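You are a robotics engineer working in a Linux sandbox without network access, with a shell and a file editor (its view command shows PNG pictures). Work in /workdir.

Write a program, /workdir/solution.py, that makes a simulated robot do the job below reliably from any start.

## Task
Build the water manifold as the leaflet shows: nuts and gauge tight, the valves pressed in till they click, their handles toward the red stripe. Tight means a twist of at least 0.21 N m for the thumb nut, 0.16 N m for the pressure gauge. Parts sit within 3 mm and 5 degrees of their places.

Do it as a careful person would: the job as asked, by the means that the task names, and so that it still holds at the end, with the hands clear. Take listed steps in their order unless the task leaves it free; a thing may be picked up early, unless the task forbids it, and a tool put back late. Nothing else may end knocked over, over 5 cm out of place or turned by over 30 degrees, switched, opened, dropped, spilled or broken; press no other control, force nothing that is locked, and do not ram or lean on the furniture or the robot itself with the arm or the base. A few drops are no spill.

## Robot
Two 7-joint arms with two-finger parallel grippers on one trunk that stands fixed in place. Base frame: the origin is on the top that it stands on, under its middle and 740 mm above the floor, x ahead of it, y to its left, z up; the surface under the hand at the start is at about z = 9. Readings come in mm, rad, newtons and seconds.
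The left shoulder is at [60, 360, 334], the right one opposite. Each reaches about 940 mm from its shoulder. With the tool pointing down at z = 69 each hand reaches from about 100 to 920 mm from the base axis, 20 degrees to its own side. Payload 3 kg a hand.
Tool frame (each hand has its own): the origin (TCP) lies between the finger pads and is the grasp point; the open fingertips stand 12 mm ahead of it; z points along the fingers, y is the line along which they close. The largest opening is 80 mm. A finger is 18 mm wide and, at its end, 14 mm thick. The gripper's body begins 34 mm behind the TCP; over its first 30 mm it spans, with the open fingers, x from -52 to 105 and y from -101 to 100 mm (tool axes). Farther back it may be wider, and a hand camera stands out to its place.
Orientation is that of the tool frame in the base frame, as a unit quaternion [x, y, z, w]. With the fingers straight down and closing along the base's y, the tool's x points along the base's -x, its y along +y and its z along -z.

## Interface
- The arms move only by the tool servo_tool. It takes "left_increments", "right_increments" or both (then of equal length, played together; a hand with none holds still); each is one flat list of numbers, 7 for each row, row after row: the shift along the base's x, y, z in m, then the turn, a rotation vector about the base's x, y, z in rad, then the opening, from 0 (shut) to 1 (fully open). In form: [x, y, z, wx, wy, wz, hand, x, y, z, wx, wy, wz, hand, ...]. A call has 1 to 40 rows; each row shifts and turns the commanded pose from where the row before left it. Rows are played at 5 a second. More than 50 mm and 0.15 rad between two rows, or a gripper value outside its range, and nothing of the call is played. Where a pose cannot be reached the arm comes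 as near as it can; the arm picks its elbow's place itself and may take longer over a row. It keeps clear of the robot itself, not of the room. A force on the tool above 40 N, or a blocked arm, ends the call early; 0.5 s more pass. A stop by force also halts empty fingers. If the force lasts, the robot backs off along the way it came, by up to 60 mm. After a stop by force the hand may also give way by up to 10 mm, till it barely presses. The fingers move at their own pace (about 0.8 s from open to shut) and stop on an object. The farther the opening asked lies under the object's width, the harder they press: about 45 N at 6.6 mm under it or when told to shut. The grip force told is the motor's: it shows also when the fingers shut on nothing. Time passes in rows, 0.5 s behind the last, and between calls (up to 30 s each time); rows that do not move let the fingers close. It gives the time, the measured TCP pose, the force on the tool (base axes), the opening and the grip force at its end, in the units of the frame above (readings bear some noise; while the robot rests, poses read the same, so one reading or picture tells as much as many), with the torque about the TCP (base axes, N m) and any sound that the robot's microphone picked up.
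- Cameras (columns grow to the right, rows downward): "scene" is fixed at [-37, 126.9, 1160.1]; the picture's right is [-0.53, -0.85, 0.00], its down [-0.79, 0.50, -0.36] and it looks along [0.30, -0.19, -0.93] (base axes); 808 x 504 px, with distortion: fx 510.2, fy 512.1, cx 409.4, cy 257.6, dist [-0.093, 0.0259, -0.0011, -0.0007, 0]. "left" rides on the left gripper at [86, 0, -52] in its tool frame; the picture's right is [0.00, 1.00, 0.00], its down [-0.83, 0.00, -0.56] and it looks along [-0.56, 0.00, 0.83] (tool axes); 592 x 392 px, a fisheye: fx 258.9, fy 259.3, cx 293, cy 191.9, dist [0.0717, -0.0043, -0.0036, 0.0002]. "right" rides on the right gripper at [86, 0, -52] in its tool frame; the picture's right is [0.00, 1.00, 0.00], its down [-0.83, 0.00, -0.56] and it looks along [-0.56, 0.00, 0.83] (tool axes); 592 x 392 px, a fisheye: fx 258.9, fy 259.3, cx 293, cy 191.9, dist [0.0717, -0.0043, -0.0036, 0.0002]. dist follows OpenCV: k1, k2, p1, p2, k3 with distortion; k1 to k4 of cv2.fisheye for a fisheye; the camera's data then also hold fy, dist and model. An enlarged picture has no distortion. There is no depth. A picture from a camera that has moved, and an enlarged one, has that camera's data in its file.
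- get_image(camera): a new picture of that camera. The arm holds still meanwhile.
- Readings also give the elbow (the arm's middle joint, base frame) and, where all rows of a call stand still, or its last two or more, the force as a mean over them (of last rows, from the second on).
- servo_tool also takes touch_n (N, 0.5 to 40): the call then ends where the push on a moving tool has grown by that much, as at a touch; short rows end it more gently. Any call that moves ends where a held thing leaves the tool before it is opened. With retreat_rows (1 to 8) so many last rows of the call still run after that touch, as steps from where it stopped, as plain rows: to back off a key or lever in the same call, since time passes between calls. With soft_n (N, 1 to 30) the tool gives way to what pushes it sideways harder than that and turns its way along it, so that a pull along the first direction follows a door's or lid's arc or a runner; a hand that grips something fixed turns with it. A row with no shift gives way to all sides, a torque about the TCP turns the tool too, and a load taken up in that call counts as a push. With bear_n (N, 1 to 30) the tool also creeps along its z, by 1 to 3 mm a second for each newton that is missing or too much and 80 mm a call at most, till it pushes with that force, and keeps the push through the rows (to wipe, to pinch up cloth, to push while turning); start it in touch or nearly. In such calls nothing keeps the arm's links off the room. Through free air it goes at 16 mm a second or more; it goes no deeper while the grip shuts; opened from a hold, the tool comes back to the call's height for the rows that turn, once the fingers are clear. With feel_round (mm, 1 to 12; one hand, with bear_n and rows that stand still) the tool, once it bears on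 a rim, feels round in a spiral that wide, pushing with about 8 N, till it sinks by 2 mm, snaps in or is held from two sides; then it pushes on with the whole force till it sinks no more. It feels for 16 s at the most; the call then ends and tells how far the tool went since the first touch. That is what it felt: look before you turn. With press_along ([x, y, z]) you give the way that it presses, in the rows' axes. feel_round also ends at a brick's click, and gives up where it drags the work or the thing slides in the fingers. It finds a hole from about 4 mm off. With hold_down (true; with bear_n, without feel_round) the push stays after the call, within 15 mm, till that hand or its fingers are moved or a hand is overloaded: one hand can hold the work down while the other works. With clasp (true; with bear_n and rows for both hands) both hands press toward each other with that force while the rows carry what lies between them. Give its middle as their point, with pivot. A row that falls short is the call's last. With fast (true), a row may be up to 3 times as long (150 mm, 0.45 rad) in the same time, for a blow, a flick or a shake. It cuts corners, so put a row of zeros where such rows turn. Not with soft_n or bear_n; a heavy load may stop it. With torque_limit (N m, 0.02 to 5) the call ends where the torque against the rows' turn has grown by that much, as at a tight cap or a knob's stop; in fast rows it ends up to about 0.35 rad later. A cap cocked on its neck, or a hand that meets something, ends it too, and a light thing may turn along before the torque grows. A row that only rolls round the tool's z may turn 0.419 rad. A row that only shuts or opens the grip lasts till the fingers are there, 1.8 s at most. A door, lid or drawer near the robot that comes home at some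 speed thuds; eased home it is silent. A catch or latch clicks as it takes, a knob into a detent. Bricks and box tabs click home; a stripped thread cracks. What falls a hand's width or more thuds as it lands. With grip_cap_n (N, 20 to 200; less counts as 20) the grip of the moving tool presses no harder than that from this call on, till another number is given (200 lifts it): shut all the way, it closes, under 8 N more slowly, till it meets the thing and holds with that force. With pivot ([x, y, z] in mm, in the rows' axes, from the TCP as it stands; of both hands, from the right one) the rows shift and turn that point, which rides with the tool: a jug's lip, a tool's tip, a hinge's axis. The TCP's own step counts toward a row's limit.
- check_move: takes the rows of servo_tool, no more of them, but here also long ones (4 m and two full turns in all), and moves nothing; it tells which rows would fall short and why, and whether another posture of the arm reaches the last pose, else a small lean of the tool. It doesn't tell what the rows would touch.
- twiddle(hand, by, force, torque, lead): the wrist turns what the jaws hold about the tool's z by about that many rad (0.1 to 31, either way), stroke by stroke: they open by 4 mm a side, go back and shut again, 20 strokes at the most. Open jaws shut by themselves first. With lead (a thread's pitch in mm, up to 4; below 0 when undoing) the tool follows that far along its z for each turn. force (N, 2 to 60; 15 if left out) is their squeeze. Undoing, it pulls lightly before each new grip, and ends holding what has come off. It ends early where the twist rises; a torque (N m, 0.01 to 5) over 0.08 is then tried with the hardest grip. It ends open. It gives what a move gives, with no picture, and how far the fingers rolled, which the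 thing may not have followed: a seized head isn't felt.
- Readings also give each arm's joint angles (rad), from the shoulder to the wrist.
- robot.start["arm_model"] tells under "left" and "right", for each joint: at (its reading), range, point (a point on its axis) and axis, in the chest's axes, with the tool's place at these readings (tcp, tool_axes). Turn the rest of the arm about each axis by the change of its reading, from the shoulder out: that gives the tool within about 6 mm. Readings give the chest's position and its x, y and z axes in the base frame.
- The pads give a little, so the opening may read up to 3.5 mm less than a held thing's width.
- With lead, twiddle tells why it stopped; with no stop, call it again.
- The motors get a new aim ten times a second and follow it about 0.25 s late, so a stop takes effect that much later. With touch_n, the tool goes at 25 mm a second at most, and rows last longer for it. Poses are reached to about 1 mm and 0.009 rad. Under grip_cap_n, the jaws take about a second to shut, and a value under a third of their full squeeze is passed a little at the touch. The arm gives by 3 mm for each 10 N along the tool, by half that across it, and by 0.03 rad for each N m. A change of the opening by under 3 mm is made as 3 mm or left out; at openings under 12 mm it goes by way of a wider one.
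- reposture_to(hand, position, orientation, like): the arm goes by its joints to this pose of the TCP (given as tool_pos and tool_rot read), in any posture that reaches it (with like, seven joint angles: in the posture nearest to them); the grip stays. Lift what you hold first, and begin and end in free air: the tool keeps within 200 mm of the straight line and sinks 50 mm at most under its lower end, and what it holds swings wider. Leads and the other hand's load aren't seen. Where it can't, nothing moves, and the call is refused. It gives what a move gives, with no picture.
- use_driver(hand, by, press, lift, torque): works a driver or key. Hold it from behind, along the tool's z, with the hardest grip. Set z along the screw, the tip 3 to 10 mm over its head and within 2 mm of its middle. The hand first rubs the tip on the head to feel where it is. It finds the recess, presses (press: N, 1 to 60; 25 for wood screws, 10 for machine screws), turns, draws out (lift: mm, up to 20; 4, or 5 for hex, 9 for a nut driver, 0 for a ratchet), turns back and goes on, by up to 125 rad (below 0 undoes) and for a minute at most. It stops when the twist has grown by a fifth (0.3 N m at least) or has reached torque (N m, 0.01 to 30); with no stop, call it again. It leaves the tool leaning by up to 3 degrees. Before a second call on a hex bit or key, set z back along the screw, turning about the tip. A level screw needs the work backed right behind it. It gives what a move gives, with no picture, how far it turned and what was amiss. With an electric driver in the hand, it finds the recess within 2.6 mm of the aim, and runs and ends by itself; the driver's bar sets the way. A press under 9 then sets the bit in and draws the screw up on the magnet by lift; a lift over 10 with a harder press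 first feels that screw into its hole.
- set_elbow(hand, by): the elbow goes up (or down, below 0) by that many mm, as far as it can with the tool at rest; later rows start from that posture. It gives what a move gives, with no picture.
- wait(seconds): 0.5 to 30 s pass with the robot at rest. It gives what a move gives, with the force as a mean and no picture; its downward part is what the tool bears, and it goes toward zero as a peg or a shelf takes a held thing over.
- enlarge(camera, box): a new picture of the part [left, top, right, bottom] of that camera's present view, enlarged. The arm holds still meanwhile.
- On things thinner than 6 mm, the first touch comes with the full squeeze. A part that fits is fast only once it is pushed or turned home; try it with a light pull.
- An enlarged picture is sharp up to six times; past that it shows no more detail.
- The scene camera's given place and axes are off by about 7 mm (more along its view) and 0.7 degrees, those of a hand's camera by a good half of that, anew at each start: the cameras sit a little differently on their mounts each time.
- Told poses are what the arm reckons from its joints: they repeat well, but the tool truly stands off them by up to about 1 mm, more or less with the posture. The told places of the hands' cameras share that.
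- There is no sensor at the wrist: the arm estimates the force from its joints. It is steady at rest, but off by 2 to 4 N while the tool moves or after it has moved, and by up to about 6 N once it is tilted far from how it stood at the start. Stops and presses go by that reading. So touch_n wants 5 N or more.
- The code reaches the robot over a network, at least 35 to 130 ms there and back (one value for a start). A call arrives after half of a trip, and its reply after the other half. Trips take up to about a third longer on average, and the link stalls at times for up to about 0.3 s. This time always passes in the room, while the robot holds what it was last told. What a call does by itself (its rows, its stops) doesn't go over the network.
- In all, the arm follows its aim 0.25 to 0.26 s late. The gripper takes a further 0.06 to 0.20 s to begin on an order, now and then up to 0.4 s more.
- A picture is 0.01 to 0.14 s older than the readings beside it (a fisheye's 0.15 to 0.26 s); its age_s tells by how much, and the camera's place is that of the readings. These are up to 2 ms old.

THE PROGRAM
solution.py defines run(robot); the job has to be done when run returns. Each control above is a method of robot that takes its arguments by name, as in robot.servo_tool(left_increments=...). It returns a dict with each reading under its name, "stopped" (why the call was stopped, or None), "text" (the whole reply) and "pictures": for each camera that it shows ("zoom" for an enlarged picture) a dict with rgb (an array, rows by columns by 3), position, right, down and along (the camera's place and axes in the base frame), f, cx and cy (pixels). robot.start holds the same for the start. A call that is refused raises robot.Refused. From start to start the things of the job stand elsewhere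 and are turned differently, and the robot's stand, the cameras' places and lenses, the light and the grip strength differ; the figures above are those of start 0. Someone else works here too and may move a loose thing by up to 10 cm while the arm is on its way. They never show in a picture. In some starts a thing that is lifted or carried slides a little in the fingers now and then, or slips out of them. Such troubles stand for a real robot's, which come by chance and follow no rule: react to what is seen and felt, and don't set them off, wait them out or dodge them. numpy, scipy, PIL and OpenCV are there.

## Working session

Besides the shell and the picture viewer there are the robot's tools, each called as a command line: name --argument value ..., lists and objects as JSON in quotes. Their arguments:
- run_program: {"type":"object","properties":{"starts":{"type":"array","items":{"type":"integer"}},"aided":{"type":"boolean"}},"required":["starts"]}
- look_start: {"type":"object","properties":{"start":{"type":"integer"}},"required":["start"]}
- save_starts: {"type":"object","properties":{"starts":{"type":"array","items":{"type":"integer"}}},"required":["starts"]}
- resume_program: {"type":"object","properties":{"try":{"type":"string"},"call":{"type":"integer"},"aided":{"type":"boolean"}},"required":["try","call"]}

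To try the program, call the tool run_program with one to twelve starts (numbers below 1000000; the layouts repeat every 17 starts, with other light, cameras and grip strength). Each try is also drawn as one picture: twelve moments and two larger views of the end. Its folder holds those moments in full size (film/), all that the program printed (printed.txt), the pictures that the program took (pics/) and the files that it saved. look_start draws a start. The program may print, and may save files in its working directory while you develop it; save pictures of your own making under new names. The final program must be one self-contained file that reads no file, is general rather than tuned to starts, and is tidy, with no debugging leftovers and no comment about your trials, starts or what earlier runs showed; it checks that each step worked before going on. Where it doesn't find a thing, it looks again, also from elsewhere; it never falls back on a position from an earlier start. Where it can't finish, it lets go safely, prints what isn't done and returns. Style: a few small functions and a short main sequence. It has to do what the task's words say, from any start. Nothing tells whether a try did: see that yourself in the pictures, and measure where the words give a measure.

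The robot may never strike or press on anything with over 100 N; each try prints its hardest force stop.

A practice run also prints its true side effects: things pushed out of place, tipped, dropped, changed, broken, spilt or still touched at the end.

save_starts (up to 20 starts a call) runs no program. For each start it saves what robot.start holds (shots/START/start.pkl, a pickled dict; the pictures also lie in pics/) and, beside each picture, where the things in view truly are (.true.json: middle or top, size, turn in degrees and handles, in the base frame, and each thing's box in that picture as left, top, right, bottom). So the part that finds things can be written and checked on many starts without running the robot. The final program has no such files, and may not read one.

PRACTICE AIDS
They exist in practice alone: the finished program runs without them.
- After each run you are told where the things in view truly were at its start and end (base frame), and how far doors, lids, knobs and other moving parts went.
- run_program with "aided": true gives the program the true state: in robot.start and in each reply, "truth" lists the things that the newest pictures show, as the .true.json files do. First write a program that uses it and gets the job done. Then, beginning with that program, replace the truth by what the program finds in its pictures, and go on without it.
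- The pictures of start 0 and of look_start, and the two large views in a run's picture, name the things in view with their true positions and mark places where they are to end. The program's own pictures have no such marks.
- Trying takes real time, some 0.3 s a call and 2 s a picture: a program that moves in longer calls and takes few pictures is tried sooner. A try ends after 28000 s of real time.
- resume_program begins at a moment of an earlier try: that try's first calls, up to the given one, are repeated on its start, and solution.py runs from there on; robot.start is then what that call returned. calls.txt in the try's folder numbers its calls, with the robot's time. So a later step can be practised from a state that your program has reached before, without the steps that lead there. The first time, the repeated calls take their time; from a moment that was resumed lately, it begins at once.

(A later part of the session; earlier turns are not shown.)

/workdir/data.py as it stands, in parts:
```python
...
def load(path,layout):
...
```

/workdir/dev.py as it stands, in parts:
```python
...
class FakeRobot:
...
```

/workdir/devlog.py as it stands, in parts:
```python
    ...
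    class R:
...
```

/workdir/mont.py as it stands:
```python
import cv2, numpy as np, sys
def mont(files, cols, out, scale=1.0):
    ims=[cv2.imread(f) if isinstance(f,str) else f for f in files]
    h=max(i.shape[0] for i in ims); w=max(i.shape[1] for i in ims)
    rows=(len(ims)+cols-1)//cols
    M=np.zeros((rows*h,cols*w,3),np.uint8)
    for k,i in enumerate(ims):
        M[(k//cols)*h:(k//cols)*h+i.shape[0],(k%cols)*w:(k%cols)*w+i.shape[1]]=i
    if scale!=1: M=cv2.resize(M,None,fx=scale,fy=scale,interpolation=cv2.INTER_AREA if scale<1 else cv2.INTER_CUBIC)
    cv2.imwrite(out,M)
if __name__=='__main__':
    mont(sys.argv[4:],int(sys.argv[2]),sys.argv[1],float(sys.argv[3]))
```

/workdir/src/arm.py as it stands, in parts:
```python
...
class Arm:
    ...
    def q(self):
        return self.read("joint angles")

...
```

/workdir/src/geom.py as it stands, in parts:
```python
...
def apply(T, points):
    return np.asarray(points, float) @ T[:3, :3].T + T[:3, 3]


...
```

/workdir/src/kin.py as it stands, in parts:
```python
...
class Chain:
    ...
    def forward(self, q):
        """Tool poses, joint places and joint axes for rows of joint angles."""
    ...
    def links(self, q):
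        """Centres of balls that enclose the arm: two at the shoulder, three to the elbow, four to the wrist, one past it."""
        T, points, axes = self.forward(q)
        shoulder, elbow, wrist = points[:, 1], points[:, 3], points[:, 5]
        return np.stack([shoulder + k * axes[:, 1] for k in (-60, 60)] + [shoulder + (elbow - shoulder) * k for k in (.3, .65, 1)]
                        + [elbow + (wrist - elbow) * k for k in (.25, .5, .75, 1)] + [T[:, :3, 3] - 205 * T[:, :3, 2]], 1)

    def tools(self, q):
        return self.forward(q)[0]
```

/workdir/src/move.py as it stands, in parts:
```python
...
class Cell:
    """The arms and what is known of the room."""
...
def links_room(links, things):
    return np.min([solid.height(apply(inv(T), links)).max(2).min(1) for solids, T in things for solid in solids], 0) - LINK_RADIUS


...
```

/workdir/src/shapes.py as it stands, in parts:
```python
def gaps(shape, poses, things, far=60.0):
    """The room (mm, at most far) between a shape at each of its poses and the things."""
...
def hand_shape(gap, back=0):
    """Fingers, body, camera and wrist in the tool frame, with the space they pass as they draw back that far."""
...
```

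```bash
cd /workdir && export OMP_NUM_THREADS=1 OPENBLAS_NUM_THREADS=1 && cat > sw.py <<'EOF'
from dev import *
def loadsw(pat):
    D=[]
    for f in sorted(glob.glob(f'/workdir/runs/{pat}/swings.pkl')):
        S=pickle.load(open(f'/workdir/shots/{int(f.split("start")[-1].split("/")[0])%17}/start.pkl','rb')); cell=Cell(FakeRobot(S))
        with open(f,'rb') as h:
            while True:
                try: d=pickle.load(h)
                except EOFError: break
                d['cell']=cell; d['a']=cell.arms[d['arm']=='right']; d['f']=f.split('/')[-2]; D.append(d)
    return D
EOF
cat > a1.py <<'EOF'
from sw import *
D=loadsw('023_*'); a=D[0]['a']
print(a.chain.low,a.chain.high)
print(len(D),sum(not d['ok'] for d in D))
for f in ['023_start0','023_start2']:
  E=[d for d in D if d['f']==f]
  for i,d in enumerate(E):
    if not d['ok'] or (i and not E[i-1]['ok']):
        if i>150: break
        T=d['a'].chain.tools(np.array([d['q0'],d['q1']]))
        print(i,d['arm'][0],'OK ' if d['ok'] else 'REF',d['q0'],d['q1'],T[1,:3,3].round(),'dev %.2f'%np.abs(d['q2']-d['q1']).max() if d['ok'] else '')
EOF
python3 a1.py; grep -h -c "goal FAILED" runs/023_*/log.txt;  grep -h -c "goal reached" runs/023_*/log.txt
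```

```text
[-2.83 -1.7  -2.83  0.13 -2.83 -0.55 -3.62] [2.83 1.7  2.83 3.01 2.83 3.09 2.05]
1684 338
28 r REF [ 0.04 -0.64  0.08  2.56  0.05  1.22  0.09] [-0.24 -0.85  1.09  2.91 -1.69  0.71  1.13] [ 425. -200.  322.] 
29 r OK  [ 0.04 -0.64  0.08  2.56  0.05  1.22  0.09] [-0.1  -0.75  0.59  2.74 -0.82  0.96  0.61] [ 437. -299.  387.] dev 0.01
30 r REF [-0.1  -0.74  0.59  2.73 -0.82  0.97  0.61] [-0.24 -0.85  1.09  2.91 -1.69  0.71  1.13] [ 425. -200.  322.] 
31 r OK  [-0.1  -0.74  0.59  2.73 -0.82  0.97  0.61] [-0.17 -0.8   0.84  2.82 -1.26  0.84  0.87] [ 441. -247.  375.] dev 0.01
32 r REF [-0.18 -0.8   0.85  2.82 -1.25  0.83  0.87] [-0.24 -0.85  1.09  2.91 -1.69  0.71  1.13] [ 425. -200.  322.] 
33 r OK  [-0.18 -0.8   0.85  2.82 -1.25  0.83  0.87] [-0.21 -0.83  0.97  2.87 -1.47  0.77  1.  ] [ 436. -220.  354.] dev 0.01
34 r REF [-0.19 -0.81  0.96  2.87 -1.48  0.78  1.  ] [-0.24 -0.85  1.09  2.91 -1.69  0.71  1.13] [ 425. -200.  322.] 
35 r REF [-0.19 -0.81  0.96  2.87 -1.48  0.78  1.  ] [-0.22 -0.83  1.03  2.89 -1.59  0.75  1.06] [ 431. -209.  339.] 
36 r REF [-0.19 -0.81  0.96  2.87 -1.48  0.78  1.  ] [-0.21 -0.82  0.99  2.88 -1.53  0.76  1.03] [ 433. -214.  347.] 
37 r OK  [-0.19 -0.81  0.96  2.87 -1.48  0.78  1.  ] [-1.47 -0.15 -0.35  2.98  0.86  0.64  0.82] [  46. -628.  100.] dev 0.06
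42 r REF [-0.3   0.45  1.03  2.38 -1.84  0.84 -1.82] [-0.94  0.92  1.47  2.83 -1.35  1.18 -2.91] [ 262. -166.   75.] 
43 r OK  [-0.3   0.45  1.03  2.38 -1.84  0.84 -1.82] [-0.62  0.68  1.25  2.61 -1.59  1.01 -2.36] [ 382. -119.   68.] dev 0.05
44 r REF [-0.59  0.64  1.23  2.61 -1.58  0.96 -2.35] [-0.94  0.92  1.47  2.83 -1.35  1.18 -2.91] [ 262. -166.   75.] 
45 r OK  [-0.59  0.64  1.23  2.61 -1.58  0.96 -2.35] [-0.77  0.78  1.35  2.72 -1.46  1.07 -2.63] [ 319. -146.   62.] dev 0.04
46 r REF [-0.76  0.74  1.34  2.72 -1.44  1.03 -2.64] [-0.94  0.92  1.47  2.83 -1.35  1.18 -2.91] [ 262. -166.   75.] 
47 r OK  [-0.76  0.74  1.34  2.72 -1.44  1.03 -2.64] [-0.85  0.83  1.4   2.78 -1.39  1.1  -2.77] [ 289. -157.   66.] dev 0.03
48 r REF [-0.85  0.8   1.4   2.78 -1.38  1.07 -2.77] [-0.94  0.92  1.47  2.83 -1.35  1.18 -2.91] [ 262. -166.   75.] 
49 r OK  [-0.85  0.8   1.4   2.78 -1.38  1.07 -2.77] [-0.89  0.86  1.43  2.8  -1.36  1.13 -2.84] [ 275. -162.   69.] dev 0.03
50 r REF [-0.89  0.83  1.43  2.81 -1.35  1.1  -2.85] [-0.94  0.92  1.47  2.83 -1.35  1.18 -2.91] [ 262. -166.   75.] 
51 r REF [-0.89  0.83  1.43  2.81 -1.35  1.1  -2.85] [-0.91  0.87  1.45  2.82 -1.35  1.14 -2.88] [ 268. -164.   72.] 
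52 r OK  [-0.89  0.83  1.43  2.81 -1.35  1.1  -2.85] [-0.27  0.23  1.18  2.72 -0.93  0.74 -2.77] [277. -99.  83.] dev 0.02
70 l REF [-1.05  0.72  1.64  2.91  0.12  1.1  -0.21] [-1.21  0.76  1.65  2.83 -1.31  0.73 -0.41] [324. 124. 135.] 
71 l OK  [-1.05  0.72  1.64  2.91  0.12  1.1  -0.21] [-1.13  0.74  1.65  2.87 -0.6   0.91 -0.31] [216. 141. 123.] dev 0.01
72 l REF [-1.14  0.74  1.65  2.87 -0.6   0.92 -0.3 ] [-1.21  0.76  1.65  2.83 -1.31  0.73 -0.41] [324. 124. 135.] 
73 l OK  [-1.14  0.74  1.65  2.87 -0.6   0.92 -0.3 ] [-1.17  0.75  1.65  2.85 -0.96  0.83 -0.36] [275. 135. 122.] dev 0.01
74 l REF [-1.18  0.75  1.65  2.85 -0.95  0.83 -0.36] [-1.21  0.76  1.65  2.83 -1.31  0.73 -0.41] [324. 124. 135.] 
75 l REF [-1.18  0.75  1.65  2.85 -0.95  0.83 -0.36] [-1.19  0.76  1.65  2.84 -1.13  0.78 -0.38] [301. 130. 128.] 
76 l OK  [-1.18  0.75  1.65  2.85 -0.95  0.83 -0.36] [-1.19  0.76  1.65  2.84 -1.04  0.81 -0.37] [289. 133. 125.] dev 0.00
77 l REF [-1.19  0.75  1.66  2.85 -1.04  0.81 -0.37] [-1.21  0.76  1.65  2.83 -1.31  0.73 -0.41] [324. 124. 135.] 
78 l OK  [-1.19  0.75  1.66  2.85 -1.04  0.81 -0.37] [-1.19  0.76  1.65  2.84 -1.09  0.8  -0.38] [295. 131. 126.] dev 0.01
79 l REF [-1.19  0.74  1.66  2.84 -1.08  0.79 -0.38] [-1.21  0.76  1.65  2.83 -1.31  0.73 -0.41] [324. 124. 135.] 
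80 l OK  [-1.19  0.74  1.66  2.84 -1.08  0.79 -0.38] [-1.2   0.5   1.52  2.38 -0.67  0.68 -0.94] [547. 183. 220.] dev 0.01
140 l REF [ 0.92 -0.51 -0.38  2.67  1.32 -0.22  0.79] [ 1.65 -0.67 -1.33  2.86  2.56 -0.47 -0.48] [238. 257. 138.] 
141 l OK  [ 0.92 -0.51 -0.38  2.67  1.32 -0.22  0.79] [ 1.28 -0.59 -0.86  2.76  1.94 -0.35  0.15] [425. 279. 233.] dev 0.01
142 l REF [ 1.27 -0.59 -0.85  2.77  1.94 -0.34  0.15] [ 1.65 -0.67 -1.33  2.86  2.56 -0.47 -0.48] [238. 257. 138.] 
143 l OK  [ 1.27 -0.59 -0.85  2.77  1.94 -0.34  0.15] [ 1.46 -0.63 -1.09  2.82  2.25 -0.41 -0.17] [338. 274. 170.] dev 0.01
144 l REF [ 1.46 -0.64 -1.09  2.82  2.24 -0.41 -0.15] [ 1.65 -0.67 -1.33  2.86  2.56 -0.47 -0.48] [238. 257. 138.] 
145 l OK  [ 1.46 -0.64 -1.09  2.82  2.24 -0.41 -0.15] [ 1.55 -0.66 -1.21  2.84  2.4  -0.44 -0.32] [289. 267. 149.] dev 0.04
146 l REF [ 1.54 -0.64 -1.21  2.84  2.44 -0.43 -0.36] [ 1.65 -0.67 -1.33  2.86  2.56 -0.47 -0.48] [238. 257. 138.] 
147 l OK  [ 1.54 -0.64 -1.21  2.84  2.44 -0.43 -0.36] [ 1.59 -0.66 -1.27  2.85  2.5  -0.45 -0.42] [263. 262. 142.] dev 0.06
148 l REF [ 1.59 -0.68 -1.25  2.87  2.45 -0.46 -0.36] [ 1.65 -0.67 -1.33  2.86  2.56 -0.47 -0.48] [238. 257. 138.] 
149 l REF [ 1.59 -0.68 -1.25  2.87  2.45 -0.46 -0.36] [ 1.62 -0.68 -1.29  2.86  2.51 -0.47 -0.42] [250. 260. 140.] 
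150 l OK  [ 1.59 -0.68 -1.25  2.87  2.45 -0.46 -0.36] [ 0.8   1.11 -1.37  2.77  0.99  0.97  1.32] [179. 640.  96.] dev 0.02
5 l REF [ 0.12 -0.24 -0.68  2.58 -0.52  1.09 -1.61] [-0.03 -0.78 -1.32  2.97 -1.24  1.15 -2.77] [145. 600. 116.] 
6 l OK  [ 0.12 -0.24 -0.68  2.58 -0.52  1.09 -1.61] [ 0.04 -0.51 -1.    2.78 -0.88  1.12 -2.19] [216. 642. 180.] dev 0.02
7 l REF [ 0.02 -0.5  -0.98  2.78 -0.87  1.11 -2.2 ] [-0.03 -0.78 -1.32  2.97 -1.24  1.15 -2.77] [145. 600. 116.] 
8 l OK  [ 0.02 -0.5  -0.98  2.78 -0.87  1.11 -2.2 ] [-0.   -0.64 -1.15  2.87 -1.05  1.13 -2.49] [169. 630. 149.] dev 0.02
9 l REF [-0.02 -0.62 -1.13  2.88 -1.03  1.11 -2.5 ] [-0.03 -0.78 -1.32  2.97 -1.24  1.15 -2.77] [145. 600. 116.] 
10 l OK  [-0.02 -0.62 -1.13  2.88 -1.03  1.11 -2.5 ] [-0.03 -0.7  -1.22  2.92 -1.14  1.13 -2.64] [154. 617. 133.] dev 0.03
11 l REF [-0.04 -0.67 -1.2   2.92 -1.11  1.1  -2.65] [-0.03 -0.78 -1.32  2.97 -1.24  1.15 -2.77] [145. 600. 116.] 
12 l REF [-0.04 -0.67 -1.2   2.92 -1.11  1.1  -2.65] [-0.04 -0.73 -1.26  2.95 -1.18  1.12 -2.71] [149. 609. 125.] 
13 l REF [-0.04 -0.67 -1.2   2.92 -1.11  1.1  -2.65] [-0.04 -0.7  -1.23  2.94 -1.15  1.11 -2.68] [152. 613. 129.] 
14 l OK  [-0.04 -0.67 -1.2   2.92 -1.11  1.1  -2.65] [-0.44 -0.12  0.36  2.84 -1.01  0.27 -2.52] [439. 373. 139.] dev 0.02
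22 l REF [ 0.64 -0.42 -1.52  2.69  2.35 -0.42 -2.18] [ 1.68 -1.02 -1.33  2.91  2.56  0.35 -2.77] [316.  76. 254.] 
23 l OK  [ 0.64 -0.42 -1.52  2.69  2.35 -0.42 -2.18] [ 1.16 -0.72 -1.43  2.8   2.45 -0.04 -2.48] [385. 348. 145.] dev 0.17
24 l REF [ 1.14 -0.7  -1.37  2.83  2.33 -0.02 -2.3 ] [ 1.68 -1.02 -1.33  2.91  2.56  0.35 -2.77] [316.  76. 254.] 
25 l OK  [ 1.14 -0.7  -1.37  2.83  2.33 -0.02 -2.3 ] [ 1.41 -0.86 -1.35  2.87  2.44  0.17 -2.54] [376. 198. 192.] dev 0.15
26 l REF [ 1.37 -0.79 -1.27  2.9   2.37  0.22 -2.39] [ 1.68 -1.02 -1.33  2.91  2.56  0.35 -2.77] [316.  76. 254.] 
27 l REF [ 1.37 -0.79 -1.27  2.9   2.37  0.22 -2.39] [ 1.52 -0.91 -1.3   2.91  2.46  0.29 -2.58] [351. 132. 221.] 
28 l REF [ 1.37 -0.79 -1.27  2.9   2.37  0.22 -2.39] [ 1.44 -0.85 -1.29  2.9   2.41  0.25 -2.49] [364. 164. 206.] 
29 l REF [ 1.37 -0.79 -1.27  2.9   2.37  0.22 -2.39] [ 1.41 -0.82 -1.28  2.9   2.39  0.24 -2.44] [370. 181. 199.] 
30 l OK  [ 1.37 -0.79 -1.27  2.9   2.37  0.22 -2.39] [-0.19  0.16  0.22  2.57 -0.43  0.98 -3.16] [397. 395.  97.] dev 0.01
32 l REF [-0.14 -0.37 -1.09  2.79 -0.78  0.6  -2.76] [-0.39 -0.94 -1.7   2.83 -1.29  0.76 -2.32] [ 51. 692. 104.] 
33 l OK  [-0.14 -0.37 -1.09  2.79 -0.78  0.6  -2.76] [-0.27 -0.65 -1.39  2.81 -1.03  0.68 -2.54] [115. 718. 151.] dev 0.01
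34 l REF [-0.26 -0.64 -1.39  2.81 -1.02  0.67 -2.54] [-0.39 -0.94 -1.7   2.83 -1.29  0.76 -2.32] [ 51. 692. 104.] 
35 l OK  [-0.26 -0.64 -1.39  2.81 -1.02  0.67 -2.54] [-0.33 -0.79 -1.54  2.82 -1.16  0.71 -2.43] [ 76. 709. 131.] dev 0.02
36 l REF [-0.33 -0.77 -1.54  2.83 -1.14  0.69 -2.44] [-0.39 -0.94 -1.7   2.83 -1.29  0.76 -2.32] [ 51. 692. 104.] 
37 l OK  [-0.33 -0.77 -1.54  2.83 -1.14  0.69 -2.44] [-0.36 -0.85 -1.62  2.83 -1.21  0.72 -2.38] [ 62. 701. 118.] dev 0.03
38 l REF [-0.36 -0.83 -1.62  2.83 -1.2   0.7  -2.39] [-0.39 -0.94 -1.7   2.83 -1.29  0.76 -2.32] [ 51. 692. 104.] 
39 l OK  [-0.36 -0.83 -1.62  2.83 -1.2   0.7  -2.39] [-0.38 -0.88 -1.66  2.83 -1.25  0.73 -2.36] [ 56. 696. 111.] dev 0.03
40 l REF [-0.38 -0.85 -1.66  2.83 -1.22  0.7  -2.37] [-0.39 -0.94 -1.7   2.83 -1.29  0.76 -2.32] [ 51. 692. 104.] 
41 l REF [-0.38 -0.85 -1.66  2.83 -1.22  0.7  -2.37] [-0.38 -0.9  -1.68  2.83 -1.26  0.73 -2.35] [ 53. 694. 108.] 
42 l OK  [-0.38 -0.85 -1.66  2.83 -1.22  0.7  -2.37] [ 0.26 -0.31 -1.06  2.74 -1.77  0.2  -1.4 ] [412. 592. 201.] dev 0.02
45 l REF [ 0.41 -0.46 -1.14  2.83 -1.87  0.7  -1.94] [ 0.31 -1.05 -1.53  2.92 -1.31  1.05 -3.18] [267. 566. 119.] 
46 l REF [ 0.41 -0.46 -1.14  2.83 -1.87  0.7  -1.94] [ 0.36 -0.76 -1.33  2.87 -1.59  0.87 -2.56] [305. 626. 154.] 
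47 l OK  [ 0.41 -0.46 -1.14  2.83 -1.87  0.7  -1.94] [ 0.38 -0.61 -1.24  2.85 -1.73  0.79 -2.25] [336. 630. 170.] dev 0.06
48 l REF [ 0.35 -0.55 -1.2   2.85 -1.71  0.73 -2.24] [ 0.31 -1.05 -1.53  2.92 -1.31  1.05 -3.18] [267. 566. 119.] 
49 l OK  [ 0.35 -0.55 -1.2   2.85 -1.71  0.73 -2.24] [ 0.35 -0.65 -1.27  2.86 -1.65  0.8  -2.4 ] [320. 631. 164.] dev 0.05
50 l REF [ 0.32 -0.6  -1.23  2.86 -1.63  0.75 -2.39] [ 0.31 -1.05 -1.53  2.92 -1.31  1.05 -3.18] [267. 566. 119.] 
51 l REF [ 0.32 -0.6  -1.23  2.86 -1.63  0.75 -2.39] [ 0.34 -0.68 -1.28  2.87 -1.61  0.81 -2.47] [312. 629. 160.] 
52 l REF [ 0.32 -0.6  -1.23  2.86 -1.63  0.75 -2.39] [ 0.33 -0.64 -1.26  2.86 -1.62  0.78 -2.43] [316. 630. 163.] 
53 l OK  [ 0.32 -0.6  -1.23  2.86 -1.63  0.75 -2.39] [-0.05 -0.38  0.95  2.94  1.34  0.2  -2.33] [359. 161. 173.] dev 0.04
54 l REF [-0.02 -0.36  0.91  2.94  1.31  0.18 -2.31] [-0.25 -0.2   1.54  2.9   2.54 -0.24 -2.29] [229. 208. 116.] 
55 l OK  [-0.02 -0.36  0.91  2.94  1.31  0.18 -2.31] [-0.13 -0.28  1.23  2.92  1.92 -0.03 -2.3 ] [319. 177. 144.] dev 0.03
56 l REF [-0.15 -0.28  1.24  2.91  1.95 -0.04 -2.33] [-0.25 -0.2   1.54  2.9   2.54 -0.24 -2.29] [229. 208. 116.] 
57 l OK  [-0.15 -0.28  1.24  2.91  1.95 -0.04 -2.33] [-0.2  -0.24  1.39  2.91  2.25 -0.14 -2.31] [280. 192. 129.] dev 0.18
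58 l REF [-0.15 -0.25  1.38  2.94  2.11 -0.13 -2.13] [-0.25 -0.2   1.54  2.9   2.54 -0.24 -2.29] [229. 208. 116.] 
59 l OK  [-0.15 -0.25  1.38  2.94  2.11 -0.13 -2.13] [-0.2  -0.22  1.46  2.92  2.33 -0.18 -2.21] [258. 201. 123.] dev 0.17
60 l REF [-0.13 -0.22  1.43  2.96  2.19 -0.18 -2.04] [-0.25 -0.2   1.54  2.9   2.54 -0.24 -2.29] [229. 208. 116.] 
61 l OK  [-0.13 -0.22  1.43  2.96  2.19 -0.18 -2.04] [-0.19 -0.21  1.49  2.93  2.37 -0.21 -2.17] [245. 206. 120.] dev 0.17
62 l REF [-0.11 -0.19  1.45  2.96  2.24 -0.21 -2.  ] [-0.25 -0.2   1.54  2.9   2.54 -0.24 -2.29] [229. 208. 116.] 
63 l OK  [-0.11 -0.19  1.45  2.96  2.24 -0.21 -2.  ] [-0.18 -0.19  1.5   2.93  2.39 -0.23 -2.15] [238. 208. 119.] dev 0.17
64 l REF [-0.1  -0.17  1.46  2.96  2.25 -0.24 -1.97] [-0.25 -0.2   1.54  2.9   2.54 -0.24 -2.29] [229. 208. 116.] 
65 l OK  [-0.1  -0.17  1.46  2.96  2.25 -0.24 -1.97] [-0.13 -0.6   0.6   2.79  0.8   0.98 -1.79] [363. 168. 253.] dev 0.05
78 r REF [-0.15  0.04 -0.64  2.76  1.27  0.12 -1.17] [-0.57 -0.09 -1.05  2.96  2.5   0.12 -1.81] [  33. -592.   74.] 
79 r OK  [-0.15  0.04 -0.64  2.76  1.27  0.12 -1.17] [-0.36 -0.03 -0.85  2.86  1.88  0.12 -1.49] [ 121. -674.   96.] dev 0.02
80 r REF [-0.38 -0.03 -0.82  2.86  1.91  0.12 -1.51] [-0.57 -0.09 -1.05  2.96  2.5   0.12 -1.81] [  33. -592.   74.] 
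81 r OK  [-0.38 -0.03 -0.82  2.86  1.91  0.12 -1.51] [-0.48 -0.06 -0.94  2.91  2.2   0.12 -1.66] [  66. -636.   84.] dev 0.04
82 r REF [-0.51 -0.06 -0.9   2.91  2.2   0.12 -1.66] [-0.57 -0.09 -1.05  2.96  2.5   0.12 -1.81] [  33. -592.   74.] 
83 r REF [-0.51 -0.06 -0.9   2.91  2.2   0.12 -1.66] [-0.54 -0.08 -0.98  2.94  2.35  0.12 -1.73] [  46. -614.   79.] 
84 r OK  [-0.51 -0.06 -0.9   2.91  2.2   0.12 -1.66] [-0.52 -0.07 -0.94  2.92  2.28  0.12 -1.7 ] [  56. -625.   82.] dev 0.02
85 r REF [-0.55 -0.07 -0.92  2.92  2.28  0.12 -1.7 ] [-0.57 -0.09 -1.05  2.96  2.5   0.12 -1.81] [  33. -592.   74.] 
86 r REF [-0.55 -0.07 -0.92  2.92  2.28  0.12 -1.7 ] [-0.54 -0.07 -0.95  2.93  2.31  0.12 -1.72] [  51. -620.   80.] 
87 r REF [-0.55 -0.07 -0.92  2.92  2.28  0.12 -1.7 ] [ 0.47 -1.04 -1.52  2.88 -1.11  1.04 -2.17] [ 300. -528.  128.] 
88 r OK  [-0.55 -0.07 -0.92  2.92  2.28  0.12 -1.7 ] [-0.04 -0.56 -1.22  2.9   0.58  0.58 -1.93] [ 285. -619.  174.] dev 0.01
89 r REF [-0.03 -0.56 -1.23  2.9   0.57  0.58 -1.93] [ 0.47 -1.04 -1.52  2.88 -1.11  1.04 -2.17] [ 300. -528.  128.] 
90 r OK  [-0.03 -0.56 -1.23  2.9   0.57  0.58 -1.93] [ 0.22 -0.8  -1.38  2.89 -0.27  0.81 -2.05] [ 304. -538.  170.] dev 0.01
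91 r REF [ 0.22 -0.8  -1.38  2.89 -0.27  0.81 -2.06] [ 0.47 -1.04 -1.52  2.88 -1.11  1.04 -2.17] [ 300. -528.  128.] 
92 r OK  [ 0.22 -0.8  -1.38  2.89 -0.27  0.81 -2.06] [ 0.35 -0.92 -1.45  2.88 -0.69  0.93 -2.11] [ 298. -523.  151.] dev 0.00
93 r REF [ 0.35 -0.92 -1.45  2.88 -0.69  0.93 -2.12] [ 0.47 -1.04 -1.52  2.88 -1.11  1.04 -2.17] [ 300. -528.  128.] 
94 r OK  [ 0.35 -0.92 -1.45  2.88 -0.69  0.93 -2.12] [ 0.41 -0.98 -1.48  2.88 -0.9   0.98 -2.14] [ 297. -523.  140.] dev 0.01
95 r REF [ 0.41 -0.99 -1.49  2.88 -0.91  0.99 -2.14] [ 0.47 -1.04 -1.52  2.88 -1.11  1.04 -2.17] [ 300. -528.  128.] 
96 r OK  [ 0.41 -0.99 -1.49  2.88 -0.91  0.99 -2.14] [ 0.44 -1.01 -1.5   2.88 -1.01  1.01 -2.15] [ 298. -525.  134.] dev 0.01
97 r REF [ 0.44 -1.02 -1.51  2.88 -1.02  1.02 -2.16] [ 0.47 -1.04 -1.52  2.88 -1.11  1.04 -2.17] [ 300. -528.  128.] 
98 l OK  [-0.17 -0.5  -0.    2.4  -0.    1.24 -1.5 ] [ 0.83  0.02  0.5   2.84  0.12  0.39 -1.95] [138.  30.  87.] dev 0.08
132 l REF [-0.14 -0.2  -0.52  2.51 -0.86  0.68 -1.81] [-0.57 -0.73 -1.18  3.   -1.19  0.83 -0.85] [ 84. 649. 143.] 
133 l OK  [-0.14 -0.2  -0.52  2.51 -0.86  0.68 -1.81] [-0.36 -0.46 -0.85  2.75 -1.02  0.75 -1.33] [196. 736. 219.] dev 0.02
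134 l REF [-0.38 -0.46 -0.83  2.76 -1.01  0.74 -1.33] [-0.57 -0.73 -1.18  3.   -1.19  0.83 -0.85] [ 84. 649. 143.] 
135 l OK  [-0.38 -0.46 -0.83  2.76 -1.01  0.74 -1.33] [-0.47 -0.6  -1.    2.88 -1.1   0.78 -1.09] [120. 702. 181.] dev 0.02
136 l REF [-0.49 -0.58 -0.98  2.88 -1.09  0.77 -1.09] [-0.57 -0.73 -1.18  3.   -1.19  0.83 -0.85] [ 84. 649. 143.] 
137 l OK  [-0.49 -0.58 -0.98  2.88 -1.09  0.77 -1.09] [-0.53 -0.66 -1.08  2.94 -1.14  0.8  -0.97] [ 97. 677. 161.] dev 0.03
138 l REF [-0.55 -0.64 -1.06  2.94 -1.12  0.77 -0.98] [-0.57 -0.73 -1.18  3.   -1.19  0.83 -0.85] [ 84. 649. 143.] 
139 l REF [-0.55 -0.64 -1.06  2.94 -1.12  0.77 -0.98] [-0.56 -0.68 -1.12  2.97 -1.15  0.8  -0.91] [ 89. 663. 152.] 
140 l OK  [-0.55 -0.64 -1.06  2.94 -1.12  0.77 -0.98] [-0.56 -0.66 -1.09  2.96 -1.14  0.79 -0.94] [ 93. 670. 156.] dev 0.01
141 l REF [-0.56 -0.65 -1.08  2.96 -1.13  0.79 -0.95] [-0.57 -0.73 -1.18  3.   -1.19  0.83 -0.85] [ 84. 649. 143.] 
142 l OK  [-0.56 -0.65 -1.08  2.96 -1.13  0.79 -0.95] [-0.11 -0.16 -0.89  2.89  2.59 -0.35 -1.09] [119. 552. 117.] dev 0.07
145 l REF [-0.74  0.1   0.99  2.76 -0.55 -0.15 -0.67] [-0.86  0.53  1.52  3.   -1.44 -0.08 -0.46] [131.  33. 166.] 
146 l REF [-0.74  0.1   0.99  2.76 -0.55 -0.15 -0.67] [-0.8   0.32  1.25  2.88 -1.   -0.11 -0.56] [307.  67. 129.] 
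147 l OK  [-0.74  0.1   0.99  2.76 -0.55 -0.15 -0.67] [-0.77  0.21  1.12  2.82 -0.77 -0.13 -0.62] [399. 113. 134.] dev 0.08
148 l REF [-0.78  0.21  1.14  2.83 -0.69 -0.14 -0.68] [-0.86  0.53  1.52  3.   -1.44 -0.08 -0.46] [131.  33. 166.] 
149 l OK  [-0.78  0.21  1.14  2.83 -0.69 -0.14 -0.68] [-0.79  0.26  1.2   2.86 -0.84 -0.12 -0.62] [353.  87. 129.] dev 0.09
150 l REF [-0.8   0.25  1.23  2.87 -0.75 -0.13 -0.7 ] [-0.86  0.53  1.52  3.   -1.44 -0.08 -0.46] [131.  33. 166.] 
11
18
17
11
163
138
145
157
```

```bash
cd /workdir && export OMP_NUM_THREADS=1 OPENBLAS_NUM_THREADS=1 && cat > a2.py <<'EOF'
from sw import *
D=loadsw('023_*')
def segd(p,a,b):
    t=np.clip(((p-a)*(b-a)).sum(-1)/np.maximum(((b-a)**2).sum(-1),1e-9),0,1); return norm(p-a-t[...,None]*(b-a),axis=-1)
def feats(a,q):
    T,P,A=a.chain.forward(q[None]); T,P,A=T[0],P[0],A[0]; s=P[1]; F={}
    pts={'w5':P[5],'w6':P[6]}
    for z in (0,40,80,120,160,200,240): pts['t%d'%z]=T[:3,3]-z*T[:3,2]
    pts['f75']=P[3]+(P[5]-P[3])*.75
    pts['cam']=apply(T,(86,0,-60)); 
    for n,p in pts.items():
        F[n+'-sh']=norm(p-s); F[n+'-axis']=segd(p,s*[1,1,0],s); F[n+'-shseg']=segd(p,s-60*A[1],s+60*A[1]); F[n+'-upper']=segd(p,s,P[2])
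    F['q4']=-q[3]
    return F
ok=[feats(d['a'],d['q2']) for d in D if d['ok']]
bd=[(d,feats(d['a'],d['q1'])) for d in D if not d['ok'] and np.abs(d['q1']-d['q0']).max()<0.12]
ref=[(d,feats(d['a'],d['q1'])) for d in D if not d['ok']]
print(len(ok),len(bd),len(ref))
for k in ok[0]:
    o=np.array([f[k] for f in ok]); r=np.array([f[k] for _,f in ref]); b=np.array([f[k] for _,f in bd])
    print('%12s okmin %7.1f p1 %7.1f  ref below okmin %3d below p1 %3d | boundary pct'%(k,o.min(),np.percentile(o,1),(r<o.min()).sum(),(r<np.percentile(o,1)).sum()),np.percentile(b,[5,25,50,75,95]).round(1))
print(D[0]['a'].chain.forward(np.zeros((1,7)))[1][0],D[0]['a'].chain.forward(np.zeros((1,7)))[0][0])
EOF
python3 a2.py
```

```text
1346 78 338
       w5-sh okmin   218.7 p1   222.9  ref below okmin   0 below p1  19 | boundary pct [222.7 241.2 259.4 270.  284. ]
     w5-axis okmin   207.9 p1   221.2  ref below okmin   2 below p1  12 | boundary pct [222.4 241.2 256.1 269.4 281.5]
    w5-shseg okmin   166.5 p1   179.8  ref below okmin   8 below p1  60 | boundary pct [180.  197.1 205.6 216.2 230.6]
    w5-upper okmin   218.7 p1   222.9  ref below okmin   0 below p1  19 | boundary pct [222.7 241.2 259.4 270.  284. ]
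       w6-sh okmin   179.1 p1   225.7  ref below okmin   0 below p1  24 | boundary pct [227.4 249.6 298.8 337.5 354.6]
     w6-axis okmin   154.7 p1   191.5  ref below okmin   0 below p1  30 | boundary pct [187.9 213.7 282.2 315.8 337. ]
    w6-shseg okmin   157.3 p1   185.6  ref below okmin   4 below p1  27 | boundary pct [181.1 220.4 253.  290.  302.7]
    w6-upper okmin   179.1 p1   225.7  ref below okmin   0 below p1  24 | boundary pct [227.4 249.6 298.8 337.5 354.6]
       t0-sh okmin   180.4 p1   246.6  ref below okmin   0 below p1  12 | boundary pct [224.8 311.4 352.2 385.8 408.2]
     t0-axis okmin   112.1 p1   198.5  ref below okmin   6 below p1  27 | boundary pct [185.1 235.6 275.  328.7 372.7]
    t0-shseg okmin   120.6 p1   223.2  ref below okmin   0 below p1  12 | boundary pct [205.5 278.9 315.6 344.  370.2]
    t0-upper okmin   180.4 p1   246.6  ref below okmin   0 below p1  12 | boundary pct [224.8 311.4 352.2 385.8 408.2]
      t40-sh okmin   203.3 p1   239.0  ref below okmin   0 below p1  16 | boundary pct [228.5 285.3 329.1 364.3 382.4]
    t40-axis okmin   150.6 p1   195.3  ref below okmin   6 below p1  33 | boundary pct [181.8 225.3 274.7 325.8 356.5]
   t40-shseg okmin   160.2 p1   207.7  ref below okmin   0 below p1  14 | boundary pct [203.5 246.9 290.3 318.2 339.6]
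   t40-upper okmin   203.3 p1   239.0  ref below okmin   0 below p1  16 | boundary pct [228.5 285.3 329.1 364.3 382.4]
      t80-sh okmin   189.9 p1   236.1  ref below okmin   0 below p1  23 | boundary pct [232.6 257.3 306.9 345.5 362.7]
    t80-axis okmin   155.2 p1   191.2  ref below okmin   0 below p1  35 | boundary pct [180.4 219.6 277.5 314.2 342.8]
   t80-shseg okmin   157.5 p1   197.0  ref below okmin   0 below p1  25 | boundary pct [189.1 224.7 262.3 298.8 313.2]
   t80-upper okmin   189.9 p1   236.1  ref below okmin   0 below p1  23 | boundary pct [232.6 257.3 306.9 345.5 362.7]
     t120-sh okmin   169.9 p1   211.6  ref below okmin   0 below p1  16 | boundary pct [215.3 238.8 294.8 331.1 347.4]
   t120-axis okmin   154.4 p1   188.2  ref below okmin   0 below p1  31 | boundary pct [186.7 223.8 279.7 315.8 331.8]
  t120-shseg okmin   144.8 p1   174.5  ref below okmin   4 below p1  30 | boundary pct [167.9 203.5 248.6 281.9 294. ]
  t120-upper okmin   169.9 p1   211.6  ref below okmin   0 below p1  16 | boundary pct [215.3 238.8 294.8 331.1 347.4]
     t160-sh okmin   157.7 p1   190.5  ref below okmin   0 below p1  15 | boundary pct [193.9 214.2 295.4 317.9 334.9]
   t160-axis okmin   155.0 p1   179.1  ref below okmin   0 below p1  28 | boundary pct [175.1 202.4 285.9 312.6 327.8]
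  t160-shseg okmin   126.1 p1   156.5  ref below okmin   7 below p1  40 | boundary pct [145.6 184.4 249.8 268.3 279.9]
  t160-upper okmin   157.7 p1   190.5  ref below okmin   0 below p1  15 | boundary pct [193.9 214.2 295.4 317.9 334.9]
     t200-sh okmin   154.5 p1   175.7  ref below okmin   7 below p1  17 | boundary pct [176.2 200.3 295.8 319.7 332.3]
   t200-axis okmin   154.5 p1   170.3  ref below okmin   7 below p1  34 | boundary pct [170.1 192.7 294.9 314.8 327.4]
  t200-shseg okmin   118.3 p1   144.6  ref below okmin  11 below p1  81 | boundary pct [131.4 153.4 248.3 264.4 275.7]
  t200-upper okmin   154.5 p1   175.7  ref below okmin   7 below p1  17 | boundary pct [176.2 200.3 295.8 319.7 332.3]
     t240-sh okmin   146.1 p1   160.9  ref below okmin   7 below p1  21 | boundary pct [158.1 194.4 295.  320.6 340.4]
   t240-axis okmin   146.1 p1   159.2  ref below okmin   8 below p1  25 | boundary pct [158.1 193.6 295.  320.6 336.5]
  t240-shseg okmin   115.0 p1   131.3  ref below okmin  29 below p1  84 | boundary pct [122.  144.5 249.6 265.6 282.8]
  t240-upper okmin   146.1 p1   160.9  ref below okmin   7 below p1  21 | boundary pct [158.  194.3 295.  320.6 340.4]
      f75-sh okmin   183.4 p1   187.1  ref below okmin   0 below p1  19 | boundary pct [186.9 203.4 219.6 228.9 241.4]
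    f75-axis okmin   177.2 p1   187.1  ref below okmin   0 below p1  21 | boundary pct [186.9 203.4 219.6 228.9 241.4]
   f75-shseg okmin   130.7 p1   143.4  ref below okmin   8 below p1  56 | boundary pct [143.6 161.6 168.1 177.6 191.9]
   f75-upper okmin   179.4 p1   183.0  ref below okmin   0 below p1  19 | boundary pct [182.8 198.3 213.3 221.8 233. ]
      cam-sh okmin   154.3 p1   199.7  ref below okmin   0 below p1  17 | boundary pct [195.7 285.5 330.6 417.6 441.8]
    cam-axis okmin   117.7 p1   150.6  ref below okmin   0 below p1  24 | boundary pct [156.5 241.8 304.8 358.6 422.7]
   cam-shseg okmin   107.1 p1   160.5  ref below okmin   3 below p1  13 | boundary pct [153.  242.3 282.4 371.  391.9]
   cam-upper okmin   154.3 p1   199.7  ref below okmin   0 below p1  17 | boundary pct [195.7 285.5 330.6 417.6 441.8]
          q4 okmin    -3.0 p1    -3.0  ref below okmin   0 below p1  19 | boundary pct [-3.  -2.9 -2.9 -2.9 -2.8]
[[  59.9   359.9   334.  ]
 [  59.9   359.9   334.  ]
 [  59.9   359.88  650.08]
 [ 142.34  359.88  650.07]
 [  59.82  359.83 1034.11]
 [  59.82  359.83 1034.11]
 [ -28.2   359.89 1141.11]] [[   1.     -0.     -0.    -28.2 ]
 [   0.      1.     -0.    359.8 ]
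 [   0.      0.      1.   1241.11]
 [   0.      0.      0.      1.  ]]
```

```bash
cd /workdir && export OMP_NUM_THREADS=1 OPENBLAS_NUM_THREADS=1 && cat > a3.py <<'EOF'
from sw import *
from scipy.optimize import minimize
D=loadsw('023_*')
def fr(a,q):
    T,P,A=a.chain.forward(q[None]); T,P,A=T[0],P[0],A[0]; s=P[1]
    return dict(T=T,P=P-s,A=A,tcp=T[:3,3]-s)
O=[fr(d['a'],d['q2']) for d in D if d['ok']]; RD=[d for d in D if not d['ok']]; Rf=[fr(d['a'],d['q1']) for d in RD]
def arr(L): return {k:np.array([f[k] for f in L]) for k in L[0]}
O,Rf=arr(O),arr(Rf)
def pairs(F):
    P,A,T=F['P'],F['A'],F['T']; out={}
    S={f's{k}':k*A[:,1] for k in (-90,-60,-30,0,30,60,90)}
    S.update({f'z{k}':-k*np.tile(Z,(len(P),1)) for k in (60,120,190,260)})
    W={f'w{k},{j}':P[:,5]+k*A[:,5]-j*A[:,4] for k in (-90,-60,-30,0,30,60,90) for j in (0,60,120)}
    W.update({f't{k}':F['tcp']-k*T[:,:3,2] for k in (0,50,100,150,200,240,280)})
    W.update({f'h{y}':F['tcp']-70*T[:,:3,2]+y*T[:,:3,1] for y in (-80,80)}); W['cam']=F['tcp']-70*T[:,:3,2]+90*T[:,:3,0]
    return {(a,b):norm(S[a]-W[b],axis=1) for a in S for b in W}
po,pr=pairs(O),pairs(Rf); left=np.ones(len(RD),bool)
for it in range(8):
    best=sorted(((((pr[k]<np.sort(po[k])[2])&left).sum(),k) for k in po),reverse=True)
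    print([(int(n),k,round(np.sort(po[k])[2])) for n,k in best[:4]])
    k=best[0][1]; left&=~(pr[k]<np.sort(po[k])[2]); print('left',left.sum())
for d in [d for d,l in zip(RD,left) if l][:40]: print(d['f'],d['n'],d['arm'],d['q0'],d['q1'],d['a'].chain.tools(d['q1'][None])[0][:3,3].round())
EOF
python3 a3.py
```

```text
[(65, ('s-90', 'w90,60'), 93), (64, ('s-90', 'w90,120'), 101), (50, ('s-60', 'w90,120'), 115), (49, ('s90', 'w30,120'), 153)]
left 273
[(49, ('s90', 'w30,120'), 153), (47, ('s90', 'w30,60'), 149), (44, ('s-60', 't240'), 130), (43, ('s90', 'w60,0'), 145)]
left 224
[(44, ('s-60', 't240'), 130), (43, ('s-90', 't240'), 109), (31, ('s-30', 't240'), 148), (30, ('s-90', 't280'), 97)]
left 180
[(26, ('s60', 'w-60,0'), 137), (25, ('s90', 't240'), 109), (25, ('s60', 'w-90,0'), 120), (21, ('s90', 't280'), 96)]
left 154
[(25, ('s90', 't240'), 109), (21, ('s90', 't280'), 96), (21, ('s60', 't240'), 124), (14, ('z190', 't200'), 211)]
left 129
[(14, ('s-30', 'w-90,0'), 139), (14, ('s-30', 'w-60,0'), 161), (14, ('s-30', 'w-30,0'), 186), (12, ('s0', 'w-90,0'), 148)]
left 115
[(11, ('z60', 't50'), 196), (10, ('s90', 't200'), 112), (9, ('z60', 't0'), 179), (9, ('z120', 't0'), 152)]
left 104
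[(7, ('z190', 't200'), 211), (6, ('z60', 't240'), 156), (6, ('z60', 't200'), 164), (6, ('z260', 'h-80'), 157)]
left 97
023_start0 88 right [-0.19 -0.81  0.96  2.87 -1.48  0.78  1.  ] [-0.21 -0.82  0.99  2.88 -1.53  0.76  1.03] [ 433. -214.  347.]
023_start0 115 left [-1.05  0.72  1.64  2.91  0.12  1.1  -0.21] [-1.21  0.76  1.65  2.83 -1.31  0.73 -0.41] [324. 124. 135.]
023_start0 116 left [-1.14  0.74  1.65  2.87 -0.6   0.92 -0.3 ] [-1.21  0.76  1.65  2.83 -1.31  0.73 -0.41] [324. 124. 135.]
023_start0 117 left [-1.18  0.75  1.65  2.85 -0.95  0.83 -0.36] [-1.21  0.76  1.65  2.83 -1.31  0.73 -0.41] [324. 124. 135.]
023_start0 117 left [-1.18  0.75  1.65  2.85 -0.95  0.83 -0.36] [-1.19  0.76  1.65  2.84 -1.13  0.78 -0.38] [301. 130. 128.]
023_start0 118 left [-1.19  0.75  1.66  2.85 -1.04  0.81 -0.37] [-1.21  0.76  1.65  2.83 -1.31  0.73 -0.41] [324. 124. 135.]
023_start0 119 left [-1.19  0.74  1.66  2.84 -1.08  0.79 -0.38] [-1.21  0.76  1.65  2.83 -1.31  0.73 -0.41] [324. 124. 135.]
023_start0 179 left [ 0.92 -0.51 -0.38  2.67  1.32 -0.22  0.79] [ 1.65 -0.67 -1.33  2.86  2.56 -0.47 -0.48] [238. 257. 138.]
023_start0 180 left [ 1.27 -0.59 -0.85  2.77  1.94 -0.34  0.15] [ 1.65 -0.67 -1.33  2.86  2.56 -0.47 -0.48] [238. 257. 138.]
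023_start0 181 left [ 1.46 -0.64 -1.09  2.82  2.24 -0.41 -0.15] [ 1.65 -0.67 -1.33  2.86  2.56 -0.47 -0.48] [238. 257. 138.]
023_start0 182 left [ 1.54 -0.64 -1.21  2.84  2.44 -0.43 -0.36] [ 1.65 -0.67 -1.33  2.86  2.56 -0.47 -0.48] [238. 257. 138.]
023_start0 183 left [ 1.59 -0.68 -1.25  2.87  2.45 -0.46 -0.36] [ 1.65 -0.67 -1.33  2.86  2.56 -0.47 -0.48] [238. 257. 138.]
023_start0 183 left [ 1.59 -0.68 -1.25  2.87  2.45 -0.46 -0.36] [ 1.62 -0.68 -1.29  2.86  2.51 -0.47 -0.42] [250. 260. 140.]
023_start0 197 right [ 0.11 -0.6  -1.05  2.92 -1.29  1.1  -0.5 ] [ 0.1  -0.63 -1.09  2.92 -1.27  1.1  -0.48] [ 206. -624.  150.]
023_start0 213 left [-0.04  0.07 -0.23  2.46  1.08  0.56 -3.14] [ 0.92 -0.81 -1.59  2.86 -1.24  0.84 -1.02] [356. 453. 102.]
023_start0 214 left [ 0.43 -0.37 -0.91  2.66 -0.07  0.69 -2.09] [ 0.92 -0.81 -1.59  2.86 -1.24  0.84 -1.02] [356. 453. 102.]
023_start0 215 left [ 0.66 -0.57 -1.23  2.77 -0.63  0.76 -1.57] [ 0.92 -0.81 -1.59  2.86 -1.24  0.84 -1.02] [356. 453. 102.]
023_start0 216 left [ 0.78 -0.66 -1.4   2.82 -0.92  0.77 -1.31] [ 0.92 -0.81 -1.59  2.86 -1.24  0.84 -1.02] [356. 453. 102.]
023_start0 217 left [ 0.85 -0.7  -1.49  2.85 -1.05  0.77 -1.18] [ 0.92 -0.81 -1.59  2.86 -1.24  0.84 -1.02] [356. 453. 102.]
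023_start0 218 left [ 0.88 -0.72 -1.53  2.86 -1.11  0.77 -1.12] [ 0.92 -0.81 -1.59  2.86 -1.24  0.84 -1.02] [356. 453. 102.]
023_start0 241 left [ 0.24  0.19 -0.87  2.79  0.09  1.51 -0.88] [ 0.27  0.23 -0.94  2.79  0.16  1.55 -0.86] [144. 429. 142.]
023_start0 242 left [ 0.23  0.2  -0.88  2.79  0.12  1.53 -0.86] [ 0.25  0.22 -0.91  2.79  0.14  1.54 -0.86] [145. 430. 141.]
023_start2 68 left [-0.04 -0.67 -1.2   2.92 -1.11  1.1  -2.65] [-0.04 -0.73 -1.26  2.95 -1.18  1.12 -2.71] [149. 609. 125.]
023_start2 68 left [-0.04 -0.67 -1.2   2.92 -1.11  1.1  -2.65] [-0.04 -0.7  -1.23  2.94 -1.15  1.11 -2.68] [152. 613. 129.]
023_start2 78 left [ 1.37 -0.79 -1.27  2.9   2.37  0.22 -2.39] [ 1.52 -0.91 -1.3   2.91  2.46  0.29 -2.58] [351. 132. 221.]
023_start2 78 left [ 1.37 -0.79 -1.27  2.9   2.37  0.22 -2.39] [ 1.44 -0.85 -1.29  2.9   2.41  0.25 -2.49] [364. 164. 206.]
023_start2 78 left [ 1.37 -0.79 -1.27  2.9   2.37  0.22 -2.39] [ 1.41 -0.82 -1.28  2.9   2.39  0.24 -2.44] [370. 181. 199.]
023_start2 80 left [-0.14 -0.37 -1.09  2.79 -0.78  0.6  -2.76] [-0.39 -0.94 -1.7   2.83 -1.29  0.76 -2.32] [ 51. 692. 104.]
023_start2 81 left [-0.26 -0.64 -1.39  2.81 -1.02  0.67 -2.54] [-0.39 -0.94 -1.7   2.83 -1.29  0.76 -2.32] [ 51. 692. 104.]
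023_start2 82 left [-0.33 -0.77 -1.54  2.83 -1.14  0.69 -2.44] [-0.39 -0.94 -1.7   2.83 -1.29  0.76 -2.32] [ 51. 692. 104.]
023_start2 83 left [-0.36 -0.83 -1.62  2.83 -1.2   0.7  -2.39] [-0.39 -0.94 -1.7   2.83 -1.29  0.76 -2.32] [ 51. 692. 104.]
023_start2 84 left [-0.38 -0.85 -1.66  2.83 -1.22  0.7  -2.37] [-0.39 -0.94 -1.7   2.83 -1.29  0.76 -2.32] [ 51. 692. 104.]
023_start2 84 left [-0.38 -0.85 -1.66  2.83 -1.22  0.7  -2.37] [-0.38 -0.9  -1.68  2.83 -1.26  0.73 -2.35] [ 53. 694. 108.]
023_start2 87 left [ 0.41 -0.46 -1.14  2.83 -1.87  0.7  -1.94] [ 0.31 -1.05 -1.53  2.92 -1.31  1.05 -3.18] [267. 566. 119.]
023_start2 87 left [ 0.41 -0.46 -1.14  2.83 -1.87  0.7  -1.94] [ 0.36 -0.76 -1.33  2.87 -1.59  0.87 -2.56] [305. 626. 154.]
023_start2 88 left [ 0.35 -0.55 -1.2   2.85 -1.71  0.73 -2.24] [ 0.31 -1.05 -1.53  2.92 -1.31  1.05 -3.18] [267. 566. 119.]
023_start2 89 left [ 0.32 -0.6  -1.23  2.86 -1.63  0.75 -2.39] [ 0.31 -1.05 -1.53  2.92 -1.31  1.05 -3.18] [267. 566. 119.]
023_start2 89 left [ 0.32 -0.6  -1.23  2.86 -1.63  0.75 -2.39] [ 0.34 -0.68 -1.28  2.87 -1.61  0.81 -2.47] [312. 629. 160.]
023_start2 89 left [ 0.32 -0.6  -1.23  2.86 -1.63  0.75 -2.39] [ 0.33 -0.64 -1.26  2.86 -1.62  0.78 -2.43] [316. 630. 163.]
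023_start2 110 right [-0.51 -0.06 -0.9   2.91  2.2   0.12 -1.66] [-0.54 -0.08 -0.98  2.94  2.35  0.12 -1.73] [  46. -614.   79.]
```

```bash
cd /workdir && export OMP_NUM_THREADS=1 OPENBLAS_NUM_THREADS=1 && cat > a4.py <<'EOF'
from sw import *
D=loadsw('023_*')
def F(d,q):
    a=d['a']; L=a.chain.links(q[None])[0]; T=a.chain.tools(q[None])[0]
    return [q[3]+.2*abs(np.sin(q[2])), norm(L[9]-L[:2],axis=1).min(), norm(L[8]-L[:2],axis=1).min(), links_room(L[None,8:],[a.foot])[0], gaps(hand_shape(35),T,[a.foot],200)[0],norm(L[9]-L[:2].mean(0))]
O=np.array([F(d,d['q2']) for d in D if d['ok']]); RD=[d for d in D if not d['ok']]; R=np.array([F(d,d['q1']) for d in RD])
for th in (2.95,2.98,3.0,3.02,3.05,3.1): print('fold',th,(O[:,0]>th).mean().round(3),(R[:,0]>th).mean().round(3))
o,r=O[:,0]<=3.0,R[:,0]<=3.0
for j,ths in ((1,(150,160,170,180,190,200)),(3,(20,30,40,50,60,70)),(4,(20,30,40,50,60))):
    for th in ths: print(j,th,(O[o,j]<th).sum(),'/',o.sum(),(R[r,j]<th).sum(),'/',r.sum())
for d,f in zip(RD,R):
    if f[0]<=3.0 and f[1]>165: print(d['f'][-6:],d['n'],d['arm'][0],'%.2f'%np.abs(d['q1']-d['q0']).max(),d['q1'],d['a'].chain.tools(d['q1'][None])[0][:3,3].round(),f.round(1))
EOF
python3 a4.py
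```

```text
fold 2.95 0.311 0.994
fold 2.98 0.266 0.979
fold 3.0 0.227 0.979
fold 3.02 0.192 0.932
fold 3.05 0.137 0.817
fold 3.1 0.062 0.479
1 150 0 / 1040 0 / 7
1 160 4 / 1040 0 / 7
1 170 11 / 1040 0 / 7
1 180 24 / 1040 0 / 7
1 190 43 / 1040 0 / 7
1 200 51 / 1040 0 / 7
3 20 0 / 1040 0 / 7
3 30 0 / 1040 0 / 7
3 40 1 / 1040 0 / 7
3 50 2 / 1040 0 / 7
3 60 5 / 1040 0 / 7
3 70 9 / 1040 0 / 7
4 20 0 / 1040 0 / 7
4 30 1 / 1040 0 / 7
4 40 8 / 1040 6 / 7
4 50 16 / 1040 6 / 7
4 60 25 / 1040 6 / 7
start0 239 l 0.53 [ 0.3   0.27 -1.    2.79  0.22  1.59 -0.83] [142. 422. 145.] [  3.  288.1 243.8 156.7  30.4 333.9]
start0 240 l 0.28 [ 0.3   0.27 -1.    2.79  0.22  1.59 -0.83] [142. 422. 145.] [  3.  288.1 243.8 156.7  30.4 333.9]
start0 241 l 0.13 [ 0.3   0.27 -1.    2.79  0.22  1.59 -0.83] [142. 422. 145.] [  3.  288.1 243.8 156.7  30.4 333.9]
start0 241 l 0.06 [ 0.27  0.23 -0.94  2.79  0.16  1.55 -0.86] [144. 429. 142.] [  3.  293.7 247.2 159.3  34.6 337.3]
start0 242 l 0.12 [ 0.3   0.27 -1.    2.79  0.22  1.59 -0.83] [142. 422. 145.] [  3.  288.1 243.8 156.7  30.4 333.9]
start0 242 l 0.03 [ 0.25  0.22 -0.91  2.79  0.14  1.54 -0.86] [145. 430. 141.] [  2.9 295.2 248.1 159.5  35.1 337.8]
start7 368 l 1.49 [-0.8   1.26  1.37  2.67  0.99  1.19 -2.82] [180.  -9. 345.] [  2.9 330.  271.2 196.4 200.  386.8]
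```

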